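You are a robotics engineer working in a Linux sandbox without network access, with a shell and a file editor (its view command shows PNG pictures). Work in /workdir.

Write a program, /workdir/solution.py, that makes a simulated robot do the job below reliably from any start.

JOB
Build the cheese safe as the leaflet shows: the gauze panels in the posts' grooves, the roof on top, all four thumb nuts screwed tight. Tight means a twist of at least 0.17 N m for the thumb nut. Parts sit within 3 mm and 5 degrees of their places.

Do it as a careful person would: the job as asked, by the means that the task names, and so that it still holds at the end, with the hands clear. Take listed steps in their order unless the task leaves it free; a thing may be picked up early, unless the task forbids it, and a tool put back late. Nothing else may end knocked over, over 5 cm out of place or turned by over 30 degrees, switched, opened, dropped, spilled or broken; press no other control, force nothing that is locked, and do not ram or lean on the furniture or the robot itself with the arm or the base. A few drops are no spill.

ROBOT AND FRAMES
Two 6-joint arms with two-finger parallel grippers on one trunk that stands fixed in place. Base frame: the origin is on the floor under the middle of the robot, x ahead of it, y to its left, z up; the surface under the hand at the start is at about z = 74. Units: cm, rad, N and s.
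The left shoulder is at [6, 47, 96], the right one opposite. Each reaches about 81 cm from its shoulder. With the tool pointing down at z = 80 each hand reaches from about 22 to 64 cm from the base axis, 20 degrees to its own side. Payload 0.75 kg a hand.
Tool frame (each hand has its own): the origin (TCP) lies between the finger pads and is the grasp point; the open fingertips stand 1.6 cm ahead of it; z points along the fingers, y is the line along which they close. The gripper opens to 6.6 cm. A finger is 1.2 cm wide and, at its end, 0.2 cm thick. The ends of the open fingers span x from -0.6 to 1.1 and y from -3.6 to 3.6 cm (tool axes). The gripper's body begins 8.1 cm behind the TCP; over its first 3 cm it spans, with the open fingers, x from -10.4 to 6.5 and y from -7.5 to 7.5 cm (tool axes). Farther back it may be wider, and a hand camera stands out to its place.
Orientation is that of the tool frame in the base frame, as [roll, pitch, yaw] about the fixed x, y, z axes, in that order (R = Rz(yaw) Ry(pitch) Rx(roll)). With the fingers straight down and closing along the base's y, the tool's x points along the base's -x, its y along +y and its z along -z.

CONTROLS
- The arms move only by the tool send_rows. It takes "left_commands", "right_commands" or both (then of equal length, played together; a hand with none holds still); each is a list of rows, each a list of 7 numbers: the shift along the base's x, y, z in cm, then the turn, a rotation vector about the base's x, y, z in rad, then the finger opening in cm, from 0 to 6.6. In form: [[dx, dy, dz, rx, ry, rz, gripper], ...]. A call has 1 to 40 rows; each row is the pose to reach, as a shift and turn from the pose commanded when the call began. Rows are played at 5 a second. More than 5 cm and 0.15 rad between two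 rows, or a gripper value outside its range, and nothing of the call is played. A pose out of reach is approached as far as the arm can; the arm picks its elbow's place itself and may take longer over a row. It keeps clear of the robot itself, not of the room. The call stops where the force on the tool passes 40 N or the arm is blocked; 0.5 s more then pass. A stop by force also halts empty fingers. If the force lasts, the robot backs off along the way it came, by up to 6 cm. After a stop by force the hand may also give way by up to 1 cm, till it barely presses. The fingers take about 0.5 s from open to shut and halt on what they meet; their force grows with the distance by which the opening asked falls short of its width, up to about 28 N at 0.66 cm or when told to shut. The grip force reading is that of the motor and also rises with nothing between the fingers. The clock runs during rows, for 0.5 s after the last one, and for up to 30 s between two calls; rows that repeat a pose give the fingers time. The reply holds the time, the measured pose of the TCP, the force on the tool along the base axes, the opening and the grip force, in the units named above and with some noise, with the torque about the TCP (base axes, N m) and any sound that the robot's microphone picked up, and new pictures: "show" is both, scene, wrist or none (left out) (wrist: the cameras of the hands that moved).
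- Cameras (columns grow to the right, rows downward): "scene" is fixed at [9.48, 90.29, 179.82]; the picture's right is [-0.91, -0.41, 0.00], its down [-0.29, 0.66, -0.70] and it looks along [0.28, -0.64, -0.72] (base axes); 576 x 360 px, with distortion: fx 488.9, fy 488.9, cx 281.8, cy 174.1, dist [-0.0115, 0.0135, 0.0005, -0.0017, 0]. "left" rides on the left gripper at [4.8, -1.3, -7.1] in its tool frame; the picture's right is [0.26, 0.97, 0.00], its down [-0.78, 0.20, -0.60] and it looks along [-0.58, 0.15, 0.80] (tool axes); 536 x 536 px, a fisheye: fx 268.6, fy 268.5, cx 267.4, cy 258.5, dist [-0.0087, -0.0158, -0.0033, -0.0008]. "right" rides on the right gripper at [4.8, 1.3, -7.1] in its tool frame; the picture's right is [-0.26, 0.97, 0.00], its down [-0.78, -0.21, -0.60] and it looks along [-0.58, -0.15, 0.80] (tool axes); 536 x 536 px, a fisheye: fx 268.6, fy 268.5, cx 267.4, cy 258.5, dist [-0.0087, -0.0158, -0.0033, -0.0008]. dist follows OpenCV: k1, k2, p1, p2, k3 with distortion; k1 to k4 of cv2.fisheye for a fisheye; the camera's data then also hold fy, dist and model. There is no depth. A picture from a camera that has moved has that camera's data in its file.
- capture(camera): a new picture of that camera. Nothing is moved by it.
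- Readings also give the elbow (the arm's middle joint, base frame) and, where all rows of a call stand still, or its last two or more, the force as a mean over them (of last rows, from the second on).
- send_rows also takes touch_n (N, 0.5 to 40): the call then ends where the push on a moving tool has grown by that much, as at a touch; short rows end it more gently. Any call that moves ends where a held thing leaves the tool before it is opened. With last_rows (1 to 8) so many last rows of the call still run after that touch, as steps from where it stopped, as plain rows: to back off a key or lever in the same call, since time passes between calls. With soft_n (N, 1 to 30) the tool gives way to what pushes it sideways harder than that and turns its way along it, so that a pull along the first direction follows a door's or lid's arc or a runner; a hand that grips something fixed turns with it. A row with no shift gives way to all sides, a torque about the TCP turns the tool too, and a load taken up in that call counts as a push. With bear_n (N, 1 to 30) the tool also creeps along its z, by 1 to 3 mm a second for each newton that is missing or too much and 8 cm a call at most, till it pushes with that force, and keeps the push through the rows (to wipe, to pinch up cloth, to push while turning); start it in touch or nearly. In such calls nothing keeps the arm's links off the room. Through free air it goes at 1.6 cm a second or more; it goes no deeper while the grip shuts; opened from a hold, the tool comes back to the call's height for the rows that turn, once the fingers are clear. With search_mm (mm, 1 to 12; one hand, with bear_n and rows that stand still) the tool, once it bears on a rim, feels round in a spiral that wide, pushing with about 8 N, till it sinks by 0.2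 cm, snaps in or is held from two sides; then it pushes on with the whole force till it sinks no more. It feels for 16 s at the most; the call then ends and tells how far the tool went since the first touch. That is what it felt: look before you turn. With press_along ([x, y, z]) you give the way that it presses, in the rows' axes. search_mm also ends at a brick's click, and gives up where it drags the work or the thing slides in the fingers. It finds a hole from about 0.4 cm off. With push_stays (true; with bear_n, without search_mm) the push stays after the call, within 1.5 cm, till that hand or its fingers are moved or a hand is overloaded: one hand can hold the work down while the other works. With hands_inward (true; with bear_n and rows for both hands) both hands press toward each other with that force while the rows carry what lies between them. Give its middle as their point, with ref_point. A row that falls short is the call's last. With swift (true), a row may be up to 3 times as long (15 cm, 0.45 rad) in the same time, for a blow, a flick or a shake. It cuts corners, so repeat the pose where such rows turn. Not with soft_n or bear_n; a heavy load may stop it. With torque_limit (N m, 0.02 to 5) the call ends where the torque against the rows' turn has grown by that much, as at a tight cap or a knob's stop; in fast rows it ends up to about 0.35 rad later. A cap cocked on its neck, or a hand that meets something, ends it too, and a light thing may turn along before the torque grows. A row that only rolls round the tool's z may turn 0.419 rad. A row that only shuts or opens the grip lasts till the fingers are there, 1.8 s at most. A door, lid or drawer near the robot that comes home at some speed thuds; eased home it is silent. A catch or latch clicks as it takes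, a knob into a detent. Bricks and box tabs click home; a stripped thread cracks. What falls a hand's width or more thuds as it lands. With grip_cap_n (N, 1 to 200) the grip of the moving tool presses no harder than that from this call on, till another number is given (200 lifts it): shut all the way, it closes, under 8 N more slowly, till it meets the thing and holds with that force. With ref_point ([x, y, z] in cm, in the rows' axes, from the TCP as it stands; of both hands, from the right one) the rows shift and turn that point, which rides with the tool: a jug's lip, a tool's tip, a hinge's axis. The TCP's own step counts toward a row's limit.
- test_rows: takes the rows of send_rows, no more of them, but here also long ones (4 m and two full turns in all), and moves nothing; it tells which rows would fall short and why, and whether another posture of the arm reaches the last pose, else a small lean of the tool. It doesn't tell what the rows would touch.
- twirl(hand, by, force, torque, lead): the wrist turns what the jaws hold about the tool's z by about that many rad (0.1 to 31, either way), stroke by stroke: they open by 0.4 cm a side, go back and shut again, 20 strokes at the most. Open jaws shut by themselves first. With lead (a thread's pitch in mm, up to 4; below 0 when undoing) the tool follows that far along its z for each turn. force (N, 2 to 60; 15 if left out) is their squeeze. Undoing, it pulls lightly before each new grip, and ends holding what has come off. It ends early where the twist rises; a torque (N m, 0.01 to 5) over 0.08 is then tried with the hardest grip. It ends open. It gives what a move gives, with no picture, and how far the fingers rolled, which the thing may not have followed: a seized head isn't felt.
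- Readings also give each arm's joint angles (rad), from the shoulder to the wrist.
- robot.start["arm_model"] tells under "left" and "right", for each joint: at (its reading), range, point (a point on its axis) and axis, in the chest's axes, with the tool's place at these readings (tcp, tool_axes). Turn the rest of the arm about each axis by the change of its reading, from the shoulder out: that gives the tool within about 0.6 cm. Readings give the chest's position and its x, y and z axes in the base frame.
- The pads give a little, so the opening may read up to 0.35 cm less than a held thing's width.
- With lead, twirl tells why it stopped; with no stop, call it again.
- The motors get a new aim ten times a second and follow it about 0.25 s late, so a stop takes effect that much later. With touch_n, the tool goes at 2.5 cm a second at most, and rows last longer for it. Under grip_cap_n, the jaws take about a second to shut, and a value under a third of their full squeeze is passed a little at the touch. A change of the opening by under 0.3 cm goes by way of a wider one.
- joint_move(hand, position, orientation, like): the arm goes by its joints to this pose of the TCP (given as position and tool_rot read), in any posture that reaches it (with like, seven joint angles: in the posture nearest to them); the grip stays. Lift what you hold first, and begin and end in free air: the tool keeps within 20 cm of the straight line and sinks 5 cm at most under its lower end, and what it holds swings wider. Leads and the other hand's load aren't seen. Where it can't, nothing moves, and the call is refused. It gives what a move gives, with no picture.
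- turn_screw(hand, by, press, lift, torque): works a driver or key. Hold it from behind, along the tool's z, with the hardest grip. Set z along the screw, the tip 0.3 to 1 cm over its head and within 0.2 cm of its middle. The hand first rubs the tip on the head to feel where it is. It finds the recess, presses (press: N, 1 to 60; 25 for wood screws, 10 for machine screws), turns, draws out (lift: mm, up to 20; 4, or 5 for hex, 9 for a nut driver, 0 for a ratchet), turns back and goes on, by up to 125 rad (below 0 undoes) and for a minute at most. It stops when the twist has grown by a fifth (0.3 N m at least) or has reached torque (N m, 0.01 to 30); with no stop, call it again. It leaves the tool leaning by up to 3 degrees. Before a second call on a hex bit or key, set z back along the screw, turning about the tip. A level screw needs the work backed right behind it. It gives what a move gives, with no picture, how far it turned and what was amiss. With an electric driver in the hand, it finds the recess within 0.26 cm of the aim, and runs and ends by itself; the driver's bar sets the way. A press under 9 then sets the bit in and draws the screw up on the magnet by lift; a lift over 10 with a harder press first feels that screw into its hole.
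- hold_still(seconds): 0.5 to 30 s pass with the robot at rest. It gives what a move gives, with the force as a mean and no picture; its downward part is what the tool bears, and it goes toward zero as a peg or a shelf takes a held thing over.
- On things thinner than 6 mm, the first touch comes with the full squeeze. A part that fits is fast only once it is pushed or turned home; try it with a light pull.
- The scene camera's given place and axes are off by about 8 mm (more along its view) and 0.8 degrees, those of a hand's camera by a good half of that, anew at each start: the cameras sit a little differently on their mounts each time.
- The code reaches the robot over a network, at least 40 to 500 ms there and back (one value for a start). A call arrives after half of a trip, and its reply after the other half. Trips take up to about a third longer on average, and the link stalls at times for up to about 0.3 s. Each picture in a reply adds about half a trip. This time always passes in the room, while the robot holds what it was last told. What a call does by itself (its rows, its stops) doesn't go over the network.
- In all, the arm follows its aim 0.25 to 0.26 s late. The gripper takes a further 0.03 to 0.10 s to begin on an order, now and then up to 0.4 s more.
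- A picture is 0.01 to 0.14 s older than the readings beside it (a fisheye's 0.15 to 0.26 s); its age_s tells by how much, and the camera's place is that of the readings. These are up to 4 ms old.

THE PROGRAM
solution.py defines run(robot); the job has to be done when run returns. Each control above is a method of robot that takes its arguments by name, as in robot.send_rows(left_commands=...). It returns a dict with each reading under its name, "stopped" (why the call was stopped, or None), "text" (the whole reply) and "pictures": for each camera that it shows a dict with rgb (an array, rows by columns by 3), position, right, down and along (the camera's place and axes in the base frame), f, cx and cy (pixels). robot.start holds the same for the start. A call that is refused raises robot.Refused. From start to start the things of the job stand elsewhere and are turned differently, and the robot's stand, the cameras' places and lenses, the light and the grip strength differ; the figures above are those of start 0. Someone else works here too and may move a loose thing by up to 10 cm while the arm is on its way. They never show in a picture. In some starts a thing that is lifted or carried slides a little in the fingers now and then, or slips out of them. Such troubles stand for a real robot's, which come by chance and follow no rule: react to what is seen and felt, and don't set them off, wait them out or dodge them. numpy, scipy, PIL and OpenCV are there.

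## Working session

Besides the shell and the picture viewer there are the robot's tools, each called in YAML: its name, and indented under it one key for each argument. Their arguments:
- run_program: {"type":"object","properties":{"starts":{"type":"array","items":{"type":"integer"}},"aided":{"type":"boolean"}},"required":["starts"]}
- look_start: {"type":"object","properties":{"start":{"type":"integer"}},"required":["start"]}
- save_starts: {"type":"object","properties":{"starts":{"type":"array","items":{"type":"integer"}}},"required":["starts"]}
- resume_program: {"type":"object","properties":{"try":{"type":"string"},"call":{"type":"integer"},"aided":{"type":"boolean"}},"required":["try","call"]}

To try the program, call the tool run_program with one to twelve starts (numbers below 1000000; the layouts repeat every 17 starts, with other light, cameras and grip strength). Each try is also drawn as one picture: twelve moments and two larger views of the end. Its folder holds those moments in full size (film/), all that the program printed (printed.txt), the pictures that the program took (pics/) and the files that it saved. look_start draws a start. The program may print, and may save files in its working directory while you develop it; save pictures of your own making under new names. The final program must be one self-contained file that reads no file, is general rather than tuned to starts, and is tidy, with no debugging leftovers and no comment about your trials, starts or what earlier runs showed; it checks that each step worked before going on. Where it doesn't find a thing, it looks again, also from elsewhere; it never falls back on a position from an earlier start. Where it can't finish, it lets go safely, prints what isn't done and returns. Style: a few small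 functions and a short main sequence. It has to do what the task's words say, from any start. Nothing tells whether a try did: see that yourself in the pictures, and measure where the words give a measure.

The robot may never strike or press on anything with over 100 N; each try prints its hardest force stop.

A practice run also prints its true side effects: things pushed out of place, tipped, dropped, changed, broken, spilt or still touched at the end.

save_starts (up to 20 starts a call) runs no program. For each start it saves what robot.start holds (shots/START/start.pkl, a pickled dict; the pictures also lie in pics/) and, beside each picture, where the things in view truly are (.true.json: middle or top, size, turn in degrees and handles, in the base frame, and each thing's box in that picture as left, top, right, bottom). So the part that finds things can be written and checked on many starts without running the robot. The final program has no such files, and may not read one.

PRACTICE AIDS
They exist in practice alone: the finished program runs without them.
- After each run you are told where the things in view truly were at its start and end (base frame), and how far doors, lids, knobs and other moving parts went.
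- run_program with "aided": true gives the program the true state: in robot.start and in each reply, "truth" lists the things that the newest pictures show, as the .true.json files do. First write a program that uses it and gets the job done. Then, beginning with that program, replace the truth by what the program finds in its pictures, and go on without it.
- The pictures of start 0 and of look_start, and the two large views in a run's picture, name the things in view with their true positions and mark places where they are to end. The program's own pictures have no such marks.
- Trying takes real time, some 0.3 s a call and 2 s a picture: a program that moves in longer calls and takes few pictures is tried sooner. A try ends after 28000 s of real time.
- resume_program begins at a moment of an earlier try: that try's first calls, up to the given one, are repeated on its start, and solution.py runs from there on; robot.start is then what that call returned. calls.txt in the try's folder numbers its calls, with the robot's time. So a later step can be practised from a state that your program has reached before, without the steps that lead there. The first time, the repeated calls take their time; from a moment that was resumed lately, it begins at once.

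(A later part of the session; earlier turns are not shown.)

```bash
cd /workdir; sed -n 1,620p solution.py
```

```text
"""Builds the cheese safe: posts into the base, gauze panels into their grooves, the roof on top, the thumb nuts tight.

All things are found and followed by fitting their shapes to the hand cameras' pictures, which also calibrates the arms.
Lengths are in cm, angles in rad, and poses are 4 x 4 matrices.
"""
import cv2
import numpy as np
from scipy.ndimage import maximum_filter1d
from scipy.spatial import ConvexHull
from scipy.spatial.transform import Rotation

# ---------------------------------------------------------------- poses and arm kinematics

PI = np.pi
SIDE = {'left': -1.0, 'right': 1.0}
UPPER_ARM, FOREARM, HAND = np.array([5.955, 0, 30.0]), 30.0, 19.97
LOW = np.array([-3.054, -1.815, 0.035, -3.054, -1.832, -3.054])
HIGH = np.array([3.054, 1.221, 3.106, 3.054, 2.199, 3.054])


def rot_x(a):
    return np.array([[1, 0, 0], [0, np.cos(a), -np.sin(a)], [0, np.sin(a), np.cos(a)]])


def rot_y(a):
    return np.array([[np.cos(a), 0, np.sin(a)], [0, 1, 0], [-np.sin(a), 0, np.cos(a)]])


def rot_z(a):
    return np.array([[np.cos(a), -np.sin(a), 0], [np.sin(a), np.cos(a), 0], [0, 0, 1]])


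def pose(p=(0, 0, 0), R=np.eye(3)):
    T = np.eye(4)
    T[:3, :3], T[:3, 3] = R, p
    return T


def inv(T):
    return pose(-T[:3, :3].T @ T[:3, 3], T[:3, :3].T)


def apply(T, points):
    return np.asarray(points, float) @ T[:3, :3].T + T[:3, 3]


def rotvec(R):
    return Rotation.from_matrix(R).as_rotvec()


def twist(x):
    return pose(x[:3], cv2.Rodrigues(np.array(x[3:], float))[0])


def untwist(T):
    return np.r_[T[:3, 3], rotvec(T[:3, :3])]


def apart(a, b, radius):
    """The distance between two poses, with their turn counted at a radius."""
    return np.linalg.norm(untwist(inv(a) @ b) * np.repeat((1, radius), 3))


def adjoint(T):
    """Carries a small shift and turn from the frame T into its parent's."""
    return np.block([[T[:3, :3], np.cross(T[:3, 3], T[:3, :3].T).T], [np.zeros((3, 3)), T[:3, :3]]])


def raised(T, height):
    return pose((0, 0, height)) @ T


def flat(T):
    return complex(*T[:2, 3])


def heading(T):
    return np.arctan2(T[1, 0], T[0, 0])


def down(yaw, lean=0.0):
    """The tool pointing down, its camera looking toward yaw; lean tips the fingers that way."""
    return rot_z(yaw) @ rot_y(PI - lean)


def shoulder(hand):
    return np.array([6, -47 * SIDE[hand], 96])


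def fk(hand, q):
    s = SIDE[hand]
    waist = rot_z(s * q[0])
    forearm = waist @ rot_y(q[1] + q[2])
    R = forearm @ rot_z(s * q[3]) @ rot_y(q[4]) @ rot_z(s * q[5])
    return pose(shoulder(hand) + waist @ rot_y(q[1]) @ UPPER_ARM + forearm[:, 2] * FOREARM + R[:, 2] * HAND, R)


def ik(hand, T):
    """Elbow-up, wrist-down joint angles for a tool pose; the arm is stretched where it is out of reach."""
    s, wrist = SIDE[hand], T[:3, 3] - HAND * T[:3, 2] - shoulder(hand)
    upper, crook = np.linalg.norm(UPPER_ARM), np.arctan2(UPPER_ARM[0], UPPER_ARM[2])
    bend = np.arccos(np.clip((wrist @ wrist - upper ** 2 - FOREARM ** 2) / (2 * upper * FOREARM), -1, 1))
    waist = np.arctan2(wrist[1], wrist[0])
    lift = np.arctan2(np.hypot(*wrist[:2]), wrist[2]) - np.arctan2(FOREARM * np.sin(bend), upper + FOREARM * np.cos(bend))
    W = (rot_z(waist) @ rot_y(lift + bend)).T @ T[:3, :3]
    return np.array([s * waist, lift - crook, bend + crook, s * np.arctan2(W[1, 2], W[0, 2]),
                     np.arccos(np.clip(W[2, 2], -1, 1)), s * np.arctan2(W[2, 1], -W[2, 0])])


def read_tool(reply, hand):
    return pose(reply[hand + '_position'], Rotation.from_euler('xyz', reply[hand + '_tool_rot']).as_matrix())


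# ---------------------------------------------------------------- shapes

TABLE_Z = 74.0
COLOUR = dict(table=(95, 130, 170), wood=(222, 192, 135), pale=(228, 198, 160), post=(205, 170, 125), slate=(82, 92, 112),
              hole=(52, 40, 27), green=(95, 155, 118), gauze=(135, 130, 125), brass=(170, 135, 70), knurl=(75, 65, 40),
              handle=(125, 85, 70), finger=(28, 28, 30))
PAINT = {name: i for i, name in enumerate(COLOUR)}
RGB = np.array(list(COLOUR.values()), float)
MIRRORS = [PAINT['brass'], PAINT['knurl']]


def solid(points, paint, edges=None):
    """A convex solid: its corners, face planes, edges (all, or those listed by corner) and paint."""
    points = np.array(points, float)
    planes = np.unique(ConvexHull(points).equations.round(6) + 0.0, axis=0)
    on = np.abs(points @ planes[:, :3].T + planes[:, 3]) < 1e-3
    if edges is None:
        edges = np.argwhere(np.triu(on.astype(int) @ on.T >= 2, 1))
    return points, planes, points[np.array(edges, int).reshape(-1, 2)], PAINT[paint]


def box(x, y, z, paint, edges=None):
    x, y, z = (span(0, v) if np.isscalar(v) else v for v in (x, y, z))
    return solid([(a, b, c) for a in x for b in y for c in z], paint, edges)


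def ring(x, y, z, width, sides):
    r = width / 2 * (1 + (PI / sides) ** 2 / 3)
    return [(x + r * np.cos(a), y + r * np.sin(a), z) for a in np.arange(sides) * 2 * PI / sides]


def disc(x, y, width, z, paint, sides=12):
    return solid(ring(x, y, z[0], width, sides) + ring(x, y, z[1], width, sides), paint)


def span(middle, size):
    return middle - size / 2, middle + size / 2


def panel_shape(length):
    stiles = [box(span(s * (length / 2 - 0.7), 1.4), 0.6, (0, 9.7), 'green') for s in (-1, 1)]
    rails = [box(length - 2.8, 0.6, z, 'green') for z in ((0, 1.2), (8.5, 9.7))]
    return stiles + rails + [box(length - 2.8, 0.1, (1.2, 8.5), 'gauze', ())]


def finger_shape(side):
    """The pointed end with the three edges that show, and a block that hides the rest; y counts from the pad."""
    tip = [(-0.18, 0.004, 1.567), (0.818, 0.004, 1.567), (0.818, 0.132, 1.567), (-1.776, 0.439, -3), (1.439, 1.462, -1.5),
           (-1.776, 1.6, -3), (1.439, 0.3, -1.5)]
    rest = [(x, y, z) for x in (-1.5, 1.9) for y, z in ((0.5, -1.5), (2.2, -0.8), (6, -3.5))]
    rest += [(x, y, -6.5) for x in (-3.5, 2.5) for y in (0, 6)] + [(-2.2, 0.3, -3)]
    return [solid(np.multiply(tip, (1, side, 1)), 'finger', ((0, 1), (0, 3), (2, 4))),
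            solid(np.multiply(rest, (1, side, 1)), 'finger', ())]


# Origins: the top of the base and of the holders, a post's shoulder, the underside of the other parts.
CORNERS = np.array([(-1, -1), (1, -1), (1, 1), (-1, 1)]) * (8.5, 6.5)
POST_HEIGHT, STUD_HEIGHT, ROOF_THICKNESS, NUT_HEIGHT = 9.8, 1.6, 1.0, 1.2
BASE = [box(21.4, 17.4, (-2, 0), 'wood'), box(13.6, 9.6, (-0.3, 0.005), 'slate')]
BASE += [box(span(x, 1.68), span(y, 1.68), (-0.3, 0.005), 'hole') for x, y in CORNERS]
POST = [box(x, y, (0, POST_HEIGHT), 'post') for x, y in (((-1.2, 0.6), (-1.2, 0.6)), ((0.36, 1.2), (0.36, 1.2)),
                                                          ((0.6, 1.2), (-1.2, -0.36)), ((-1.2, -0.36), (0.6, 1.2)))]
POST += [box(1.6, 1.6, (-1.3, 0), 'post'), disc(0, 0, 0.6, (POST_HEIGHT, POST_HEIGHT + STUD_HEIGHT), 'brass', 8)]
ROOF = [box(21.4, 17.4, (0, ROOF_THICKNESS), 'wood'), box(6.6, 1.8, (ROOF_THICKNESS, 3.8), 'handle', ())]
ROOF += [disc(x, y, 0.9, (0.4, ROOF_THICKNESS + 0.005), 'hole') for x, y in CORNERS]
NUT = [solid([p for z, width in ((0, 2.18), (0.13, 2.38), (1.07, 2.38), (NUT_HEIGHT, 2.18)) for p in ring(0, 0, z, width, 16)], 'knurl'),
       disc(0, 0, 2.2, (-0.005, NUT_HEIGHT + 0.005), 'brass', 16), disc(0, 0, 0.62, (-0.01, NUT_HEIGHT + 0.01), 'hole')]
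ON_RIM = pose((-NUT_HEIGHT / 2, 0, 1.15), rot_y(PI / 2))
POST_HOLDER, PANEL_HOLDER = [box(22, 5.6, (-2, 0), 'pale')], [box(18.4, 18.4, (-2.2, 0), 'pale')]
POST_SLOTS, PANEL_SLOTS = (-8.25, -2.75, 2.75, 8.25), ((-7.2, 11.7), (-2.4, 15.7), (2.4, 11.7), (7.2, 15.7))


# ---------------------------------------------------------------- what is known: frames with a joint uncertainty

class Belief:
    """All estimated frames and the covariance of their errors, six numbers each."""

    def __init__(self):
        self.frames, self.cov = [], np.zeros((0, 0))

    def add(self, frame):
        self.frames.append(frame)
        self.cov = np.pad(self.cov, (0, 6))
        return slice(len(self.cov) - 6, len(self.cov))

    def bodies(self):
        return [f for f in self.frames if isinstance(f, Body) and f.root.found]

    def save(self):
        return self.cov.copy(), [(f.state, f.parent, f.found, f.score) for f in self.frames]

    def restore(self, saved):
        self.cov = saved[0].copy()
        for f, values in zip(self.frames, saved[1]):
            f.state, f.parent, f.found, f.score = values

    def keep_best(self, trial, cases, enough):
        """Try each case afresh and keep what the best one leaves, if it scores enough. Gives that score, or 0."""
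        saved = kept = self.save()
        best = 0.0
        for case in cases:
            score = trial(*case)
            if score > max(best, enough):
                best, kept = score, self.save()
            self.restore(saved)
        self.restore(kept)
        return best


def sigmas(across, up, tilt, turn):
    return np.array([across, across, up, tilt, tilt, turn])


class Frame:
    """A pose in a parent frame, or in the room. score: the share of its edge points that fitted the last picture."""

    def __init__(self, belief, state, parent, sigma):
        self.belief, self.state, self.parent, self.cols = belief, state, parent, belief.add(self)
        self.found, self.score = parent is not None, 0.0
        self.doubt(sigma)

    def doubt(self, sigma, keep=1.0, about=np.eye(4)):
        """Add uncertainty about a pose in the frame; with keep under 1 the error is also less tied to what is known."""
        cov, spread = self.belief.cov, adjoint(about) * (sigma + 1e-5)
        cov[self.cols] *= keep
        cov[:, self.cols] *= keep
        cov[self.cols, self.cols] += spread @ spread.T

    def put(self, T, parent, sigma):
        """Start afresh at pose T in the room, riding on parent."""
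        self.parent, self.state, self.found = parent, T if parent is None else inv(parent.T) @ T, True
        self.doubt(sigma, keep=0)

    @property
    def T(self):
        return self.state if self.parent is None else self.parent.T @ self.state

    def correct(self, state, error):
        self.state = state @ twist(error)

    def slopes(self):
        """How the frame shifts and turns about the room's origin with each number of the belief."""
        J = np.zeros((6, len(self.belief.cov))) if self.parent is None else self.parent.slopes()
        J[:, self.cols] = adjoint(self.T)
        return J


class Joints(Frame):
    """The end of an arm: the read angles q and, as state, the offsets by which they are wrong."""

    def __init__(self, belief, hand):
        super().__init__(belief, np.zeros(6), None, np.full(6, 0.05))
        self.hand, self.q = hand, np.zeros(6)

    @property
    def T(self):
        return fk(self.hand, self.q + self.state)

    def correct(self, state, error):
        self.state = state + error

    def slopes(self):
        J, back = np.zeros((6, len(self.belief.cov))), inv(self.T)
        J[:, self.cols] = np.transpose([untwist(fk(self.hand, self.q + self.state + d) @ back) for d in 1e-6 * np.eye(6)]) / 1e-6
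        return J


class Body(Frame):
    """A frame with a shape of convex solids."""

    def __init__(self, belief, name, solids, state=np.eye(4), parent=None, sigma=np.zeros(6)):
        super().__init__(belief, state, parent, sigma)
        self.name = name
        self.points, self.planes, self.edges = (np.concatenate([s[i] for s in solids]) for i in range(3))
        self.first = np.cumsum([0] + [len(s[1]) for s in solids[:-1]])
        self.part = np.repeat(np.arange(len(solids)), [len(s[1]) for s in solids])
        self.paint = np.array([s[3] for s in solids])

    @property
    def root(self):
        return self.parent.root if isinstance(self.parent, Body) else self

    def family(self):
        """The body and all that rides on it."""
        return [self] + [b for f in self.belief.frames if f.parent is self for b in f.family()]

    def gap(self, points):
        """About how far each point is from the body; below zero inside it."""
        P = apply(inv(self.T), points)
        return np.maximum.reduceat(P @ self.planes[:, :3].T + self.planes[:, 3], self.first, -1).min(-1)

    def hit(self, origin, rays):
        """Which rays come near the body; the distance, paint and surface normal where they meet it."""
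        T = self.T
        o, d = apply(inv(T), origin), rays @ T[:3, :3] + 1e-12
        a, b = (self.points.min(0) - o) / d, (self.points.max(0) - o) / d
        near = np.flatnonzero(np.minimum(a, b).max(1).clip(0) <= np.maximum(a, b).min(1))
        facing = d[near] @ self.planes[:, :3].T
        t = -(self.planes[:, :3] @ o + self.planes[:, 3]) / facing
        front = np.where(facing < 0, t, -np.inf)
        enter = np.maximum.reduceat(front, self.first, 1)
        leave = np.minimum.reduceat(np.where(facing > 0, t, np.inf), self.first, 1)
        enter = np.where((enter <= leave) & (enter > 0), enter, np.inf)
        k = enter.argmin(1)
        face = np.where(self.part == k[:, None], front, -np.inf).argmax(1)
        return near, enter.min(1), self.paint[k], self.planes[face, :3] @ T[:3, :3].T

    def outline(self, eye, step):
        """Points on the body's edges, about step rad apart as seen from eye, and the edges' directions."""
        a, b = apply(self.T, self.edges).transpose(1, 0, 2)
        length = np.linalg.norm(b - a, axis=1)
        n = (length / (step * np.linalg.norm((a + b) / 2 - eye, axis=1).clip(7))).astype(int).clip(1)
        k = np.repeat(np.arange(len(n)), n)
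        share = (np.arange(len(k)) - (np.cumsum(n) - n)[k] + 0.7) / (n[k] + 0.4)
        return a[k] + share[:, None] * (b - a)[k], ((b - a) / length[:, None])[k]


# ---------------------------------------------------------------- fitting the shapes' edges to a picture

def features(rgb):
    """Brightness, warmth and greenness; the last two hardly change with shade."""
    r, g, b = np.moveaxis(np.asarray(rgb, np.float32), -1, 0)
    s = r + g + b + 30
    return np.stack([0.5 * np.log(s), 2 * (r - b) / s, 1.5 * (2 * g - r - b) / s], -1)


def sample(image, uv):
    uv = uv.astype(np.float32)
    return cv2.remap(image, uv[..., 0], uv[..., 1], cv2.INTER_LINEAR, borderMode=cv2.BORDER_REPLICATE)


class View:
    """A fisheye picture and the frame of its camera. Edges between shades below the darkest do not count."""

    def __init__(self, picture, camera, darkest=0):
        self.camera, self.rgb = camera, np.ascontiguousarray(picture['rgb'][..., :3]).astype(np.float32)
        self.features = features(np.maximum(cv2.GaussianBlur(self.rgb, (0, 0), 0.7), darkest))
        self.f, self.c = np.array([picture['f'], picture['fy']]), np.array([picture['cx'], picture['cy']])
        self.dist = np.asarray(picture['dist'], float)
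        v, u = np.indices(self.rgb.shape[:2])
        self.open = (np.hypot(u - self.c[0], v - self.c[1]) < 0.985 * self.f[0]) & (np.minimum(u, v) > 3) & (u < len(u) - 4) & (v < 470)

    def bend(self, angle):
        return np.polyval(np.r_[self.dist[::-1], 1], np.minimum(angle, 1.45) ** 2)

    def pixel(self, points):
        P = apply(inv(self.camera.T), points)
        r = np.hypot(P[..., 0], P[..., 1]) + 1e-9
        angle = np.arctan2(r, P[..., 2])
        return P[..., :2] * (angle * self.bend(angle) / r)[..., None] * self.f + self.c

    def ray(self, uv):
        m = (np.asarray(uv, float) - self.c) / self.f
        angle = r = np.hypot(m[..., 0], m[..., 1]) + 1e-9
        for _ in range(5):
            angle = r / self.bend(angle)
        return np.concatenate([m * (np.sin(angle) / r)[..., None], np.cos(angle)[..., None]], -1) @ self.camera.T[:3, :3].T

    def sees(self, uv):
        i = np.clip(np.round(uv).astype(int), 0, len(self.open) - 1)
        return self.open[i[..., 1], i[..., 0]]

    def cast(self, bodies, uv):
        return cast(bodies, self.camera.T[:3, 3], self.ray(uv))


def cast(bodies, eye, rays):
    """Distance, paint and normal of what the rays meet; just under the table where they meet no body."""
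    far = (TABLE_Z - eye[2]) / np.minimum(rays[:, 2], -0.02) + 5.0
    paint, normal = np.zeros(len(rays), int), np.tile([0, 0, 1.0], (len(rays), 1))
    for body in bodies:
        i, d, p, n = body.hit(eye, rays)
        m = d < far[i]
        far[i[m]], paint[i[m]], normal[i[m]] = d[m], p[m], n[m]
    return far, paint, normal


def visible_edges(view, used):
    """Edge points that should show: place, pixel, normal, owner, the change of colour across, and whether it is clean."""
    eye, bodies = view.camera.T[:3, 3], view.camera.belief.bodies()
    parts = [b.outline(eye, 4 / view.f[0]) for b in used]
    P, along = (np.concatenate([p[i] for p in parts]) for i in (0, 1))
    owner = np.repeat(np.arange(len(used)), [len(p[0]) for p in parts])
    uv = view.pixel(P)
    t = view.pixel(P + 0.01 * along) - uv
    size = np.linalg.norm(t, axis=1)
    m = view.sees(uv) & (size > 0.003)
    P, uv, owner, n = P[m], uv[m], owner[m], np.c_[-t[m, 1], t[m, 0]] / size[m, None]
    (d0, p0, n0), (d1, p1, n1) = (view.cast(bodies, uv + s * 0.02 * n) for s in (-1, 1))
    shaped = (np.abs(d0 - d1) > 0.15) | ((n0 * n1).sum(1) < 0.6)
    m = ((p0 != p1) | shaped & (p0 != PAINT['finger'])) & (np.abs(np.minimum(d0, d1) - np.linalg.norm(P - eye, axis=1)) < 0.06)
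    P, uv, owner, n, p0, p1, n0, n1 = (a[m] for a in (P, uv, owner, n, p0, p1, n0, n1))
    (_, q0, m0), (_, q1, m1) = (view.cast(bodies, uv + s * 1.8 * n) for s in (-1, 1))
    clean = (q0 == p0) & (q1 == p1) & ((m0 * n0).sum(1) > 0.6) & ((m1 * n1).sum(1) > 0.6)
    a, b = (features(RGB[p] * (0.66 + 0.34 * k[:, 2:].clip(0, 1))) for p, k in ((q0, m0), (q1, m1)))
    mirrors = np.isin(q0, MIRRORS) | np.isin(q1, MIRRORS)
    return P, uv, n, owner, np.where(mirrors[:, None] & (q0 != q1)[:, None], (0.21, 0, 0), b - a), clean


def edge_strength(view, uv, n, change, reach):
    """For each point, how well an edge of the expected kind fits at each offset along its normal."""
    offsets = np.arange(-reach - 1, reach + 1.1, 0.5)
    at, t = uv[:, None] + offsets[:, None] * n[:, None], np.c_[n[:, 1], -n[:, 0]][:, None]
    f = (sample(view.features, at + t) + sample(view.features, at - t)) / 2
    step, size = f[:, 4:] - f[:, :-4], np.linalg.norm(change, axis=1)[:, None]
    signed, total = (step * (change / (size + 1e-6))[:, None]).sum(2).clip(0), np.linalg.norm(step, axis=2) + 1e-6
    g = np.where(size > 0.22, signed ** 2 / total, total)
    g = np.where(g >= maximum_filter1d(g, 5, axis=1), g, 0) * view.sees(at[:, 2:-2])
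    return offsets[2:-2], g * g / (g * g + (0.03 + 0.13 * size) ** 2)


def exact_edge(view, uv, n, offset):
    """The sub-pixel offset of the colour step that lies near the given one."""
    t = np.c_[n[:, 1], -n[:, 0]][:, None]
    for _ in range(2):
        at = uv[:, None] + (offset[:, None] + np.linspace(-2, 2, 9))[..., None] * n[:, None]
        c = sample(view.rgb, at + t) + sample(view.rgb, at) + sample(view.rgb, at - t)
        d = c[:, -1:] - c[:, :1]
        level = ((c - c[:, :1]) * d).sum(2) / ((d * d).sum(2) + 1e-3)
        offset = offset + np.clip(2.25 - 0.5 * level.sum(1), -0.7, 0.7)
    return offset


def rough_match(J, offsets, strength, worth, moved, reach):
    """Random search for the correction that puts most points on edges."""
    rng = np.random.default_rng(0)
    power, ways = np.linalg.eigh(J.T @ J / len(J))
    power, ways = power[-10:].clip(0), ways[:, -10:]
    spread, x = (power > 0.05) / np.sqrt(1 + 2 * power / reach ** 2), np.zeros(10)
    for width in (reach / 4, reach / 7, reach / 12):
        soft = np.minimum(cv2.GaussianBlur(strength.astype(np.float32), (0, 1), 2 * width, sigmaY=0.01) * 5 * width, 1)
        tries = np.r_[[x], x + rng.normal(size=(700, 10)) * spread * rng.uniform(0.2, 1.2, (700, 1))]
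        i = np.clip(np.round((tries @ (J @ ways).T - offsets[0]) * 2).astype(int), 0, len(offsets) - 1)
        x = tries[(soft[np.arange(len(J)), i] @ worth - ((tries + moved @ ways) ** 2).sum(1)).argmax()]
        spread = spread / 2
    return ways @ x


def fit(view, used, widest=40):
    """Correct the belief till the edges of the used bodies lie on those in the picture; give the share that does."""
    belief = view.camera.belief
    root = np.linalg.cholesky(belief.cov + 1e-12 * np.eye(len(belief.cov)))
    states, moved = [f.state for f in belief.frames], np.zeros(len(root))
    reach = None
    while reach != 3:
        P, uv, n, owner, change, clean = visible_edges(view, used)
        if len(P) < 10:
            return 0.0
        slope = np.stack([((view.pixel(P + 1e-3 * e) - uv) * n).sum(1) / 1e-3 for e in np.eye(3)], 1)
        lever, own = np.c_[slope, np.cross(P, slope)], view.camera.slopes()
        J = np.concatenate([lever[owner == i] @ ((b.slopes() - own) @ root) for i, b in enumerate(used)])
        reach = max(3, round(reach / 2.2)) if reach else int(np.clip(3 + 3.5 * np.sqrt((J * J).sum(1).mean()), 8, widest))
        offsets, strength = edge_strength(view, uv, n, change, reach)
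        contrast = np.linalg.norm(change, axis=1)
        x = rough_match(J, offsets, strength, np.clip(contrast / 0.35, 0.2, 1), moved, reach) if reach > 5 else np.zeros(len(root))
        for width in (2.5, 1.5, 1.0) if reach > 3 else (1.2, 0.8):
            k = (strength * np.exp(-0.5 * ((offsets - (J @ x)[:, None]) / (1.5 * width)) ** 2)).argmax(1)
            found, sure = offsets[k] if reach > 4 else exact_edge(view, uv, n, offsets[k]), strength[np.arange(len(k)), k]
            for _ in range(3):
                miss = found - J @ x
                weight = sure * np.where(clean, 1, 0.15) / (1 + (miss / (0.7 * width)) ** 2) ** 2
                H = J.T * weight @ J + np.eye(len(root))
                x = np.linalg.solve(H, J.T * weight @ found - moved)
        moved = moved + x
        for frame, state in zip(belief.frames, states):
            frame.correct(state, root[frame.cols] @ moved)
    belief.cov = root @ np.linalg.solve(H, root.T)
    good, told = (sure > 0.3) & (np.abs(miss) < 1.0), contrast > 0.15
    for i, body in enumerate(used):
        body.score = good[told & (owner == i)].sum() / max((told & (owner == i)).sum(), 1)
    return good[told].sum() / max(told.sum(), 10)


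# ---------------------------------------------------------------- finding things in a picture

CELL, PATCH = 0.5, 36
ASTRAY, LOOSE, ROLLED = sigmas(0.6, 0.02, 0.001, 0.06), sigmas(4, 0.02, 0.001, 0.2), np.array([0.03, 0.6, 0.6, 0.2, 0, 0])
GRID = np.stack(np.meshgrid(np.arange(0, 100, CELL), np.arange(-85, 85, CELL), indexing='ij'), -1)
# Where a nut may be, from a stud's tip: on the stud, leaning on it, or beside it.
AT_STUD = [twist((out * np.cos(a), out * np.sin(a), z, -tilt * np.sin(a), tilt * np.cos(a), 0))
           for out, z, tilt, ways in ((0, -0.3, 0, 1), (0.63, -0.21, 0.38, 8), (1.6, -0.6, 0, 12)) for a in np.arange(ways) * 2 * PI / ways]


def could_be(paint, f):
    """Which features fit a paint."""
    _, warm, green = np.moveaxis(f, -1, 0)
    wood = (warm > 0.08) & (green < 0.15)
    return dict(table=(warm < -0.08) & (green < 0.1), slate=(warm < 0.05) & (green < 0.1), wood=wood, post=wood,
                pale=(warm > -0.08) | (green > 0.1), green=green > 0.12, handle=(warm > 0.05) & (green < -0.01))[paint]


def from_above(view, z, hiding):
    """The picture's features on the level z, cell by cell, and where that level shows past the hiding bodies."""
    P = np.dstack([GRID, np.full(GRID.shape[:2], z)])
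    uv, eye = view.pixel(P), view.camera.T[:3, 3]
    steep = np.linalg.norm(P - eye, axis=2) < 1.9 * (eye[2] - TABLE_Z) + 5
    return sample(view.features, uv), view.sees(uv) & steep & (sample(hiding, (uv - 2) / 4) == 0)


def covered(view, bodies, ground='table'):
    """A coarse mask of where, with these bodies, the picture shows another paint than the ground's."""
    uv = np.stack(np.meshgrid(*[np.arange(2.0, len(view.open), 4)] * 2), -1)
    mask = (view.cast(bodies, uv.reshape(-1, 2))[1] != PAINT[ground]).reshape(uv.shape[:2])
    return cv2.dilate(mask.astype(np.uint8), np.ones((3, 3)))


def template(body):
    """A body, its load and the table round it from straight above: for each paint some points and their height."""
    size, eye = body.points.max(0) + 3, body.T[:3, 3] + (0, 0, 1e4)
    points = np.random.default_rng(0).uniform(-1, 1, (2500, 3)) * size * (1, 1, 0)
    far, paint, _ = cast(body.family(), eye, (apply(body.T, points) - eye) / 1e4)
    for name in ('table', 'slate', 'wood', 'post', 'pale', 'green', 'handle'):
        m = (paint == PAINT[name]) & ((name != 'table') | (np.abs(points) > size - 2).any(1))
        if m.sum() > 15:
            yield name, points[m][:80, :2], max(TABLE_Z, eye[2] - np.median(far[m]))


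def best_match(view, body, within):
    """The pose on the table, at most that far from the body's, where its paints fit the picture best."""
    hiding, layers = covered(view, [b for b in body.belief.bodies() if b.root is not body]), []
    for paint, points, z in template(body):
        f, seen = from_above(view, z, hiding)
        fits = could_be(paint, f).astype(np.uint8)
        layers.append((np.pad(np.where(seen, 2 * cv2.dilate(fits, np.ones((3, 3))) + fits, 1), PATCH), points))
    best, near = (0.0, body.T), np.linalg.norm(GRID - body.T[:2, 3], axis=2) < within
    for yaw in np.radians(np.arange(0, 360, 6)):
        score = near.astype(np.float32)
        for value, points in layers:
            cells = np.round(points @ rot_z(yaw)[:2, :2].T / CELL).astype(int) + PATCH
            score *= sum(value[i:i + near.shape[0], j:j + near.shape[1]] for i, j in cells) / np.float32(3 * len(cells))
        k = np.unravel_index(score.argmax(), score.shape)
        if score[k] > best[0]:
            best = score[k], pose(np.r_[GRID[k], body.T[2, 3]], rot_z(yaw))
    return best


def nut_spots(view, z, known):
    """Places on the level z, likeliest first, where a small round patch that is no known body stands out from an even ground."""
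    paint = 'table' if z < TABLE_Z + 0.5 else 'wood'
    f, seen = from_above(view, z + 0.8, covered(view, known, paint))
    if paint == 'wood' and seen.any():
        f[~seen] = np.median(f[seen], 0)
    ground = cv2.medianBlur(np.clip(100 * (f - (3, 0, 0)) + 128, 0, 255).astype(np.uint8), 13) / 100 + (1.72, -1.28, -1.28)
    odd = np.minimum(np.linalg.norm(f - ground, axis=2) / 0.2, 1)
    r = np.hypot(*np.mgrid[-6:7, -6:7]) * CELL
    inside, around = (lambda a, m=m: cv2.filter2D(a.astype(np.float32), -1, m / m.sum()) for m in (r < 1.2, (r > 2.1) & (r < 3.1)))
    score = inside(odd * seen) - 1.5 * around(odd * seen) / (around(seen) + 0.01) + 0.2 * (paint == 'wood')
    score *= could_be(paint, ground) & (around(seen) > 0.4)
    peaks = np.argwhere((score > 0.5) & (score == cv2.dilate(score, np.ones((7, 7)))))
    return [(score[i, j], pose(np.r_[GRID[i, j], z])) for i, j in sorted(peaks, key=lambda k: -score[k[0], k[1]])]


def lock(view, bodies, enough=0.3):
    """Fit the bodies; undo the fit unless enough of their edges agree."""
    return view.camera.belief.keep_best(fit, [(view, bodies)], enough)


def nudge(view, body, T):
    """Take it that the body shows at T: the camera was off if it can have been by so much, else the body is new there."""
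    belief, p = body.belief, body.T[:3, 3]
    J = body.slopes() - view.camera.slopes()
    J = np.r_[(J[:3] + np.cross(J[3:].T, p).T)[:2], J[5:]]
    miss = np.r_[(T[:3, 3] - p)[:2], heading(T @ inv(body.T))]
    pull = np.linalg.solve(J @ belief.cov @ J.T + np.diag([0.5, 0.5, 0.1]) ** 2, miss)
    if body.found and miss @ pull < 12:
        body.doubt(sigmas(0.3, 0, 0, 0.03))
        for frame in belief.frames:
            frame.correct(frame.state, belief.cov[frame.cols] @ J.T @ pull)
    else:
        body.put(T, None, LOOSE)


def search(view, body, within):
    """Find a thing that stands on the table by its paints, then fit it either way round. Gives the fit's score, or 0."""
    def trial(turn, handicap):
        nudge(view, body, T @ pose(R=rot_z(turn)))
        return fit(view, body.family(), 16) - handicap

    likeness, T = best_match(view, body, within)
    if likeness < (0.2 if body.found else 0.5):
        return 0.0
    T = T if np.cos(heading(T @ inv(body.T))) > 0 else T @ pose(R=rot_z(PI))
    return body.belief.keep_best(trial, ((0, 0), (PI, 0.1 if body.found else 0)), 0.45)


def find_nut(view, nut, near, within):
    """Find a nut on the level of a place, at most that far from it; one that fell may stand on its rim. Gives the fit's score, or 0."""
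    def trial(T, sigma, widest=8):
        nut.put(T, None, sigma)
        return fit(view, [nut], widest)

    widths, least = ((8, 14), 0.5) if near[2] > TABLE_Z + 0.5 else ((8,), 0)
    for likeness, T in nut_spots(view, near[2], [b for b in nut.belief.bodies() if b is not nut])[:6]:
        lying = [(T, LOOSE * (1, 1, 1, 1, 1, 0), widest) for widest in widths], max(1.25 - likeness, least)
        standing = [(T @ pose(R=rot_z(nut.facing() + k * PI / 6)) @ ON_RIM, ROLLED) for k in range(-2, 4) if nut.fell], 0.62
        if np.linalg.norm(T[:3, 3] - near) < within and any(nut.belief.keep_best(trial, *way) for way in (lying, standing)):
            return nut.score
    return 0.0


def find_at_stud(view, nut, stud):
    """Find a nut on a stud, leaning on it or beside it."""
    def trial(T):
        nut.put(stud.T @ T @ pose(R=rot_z(heading(nut.T) - heading(stud.T))), stud.parent, sigmas(0.25, 0.05, 1 - T[2, 2], 0))
        return fit(view, [nut], 8)

    if not nut.belief.keep_best(trial, zip(AT_STUD), 0.5):
```

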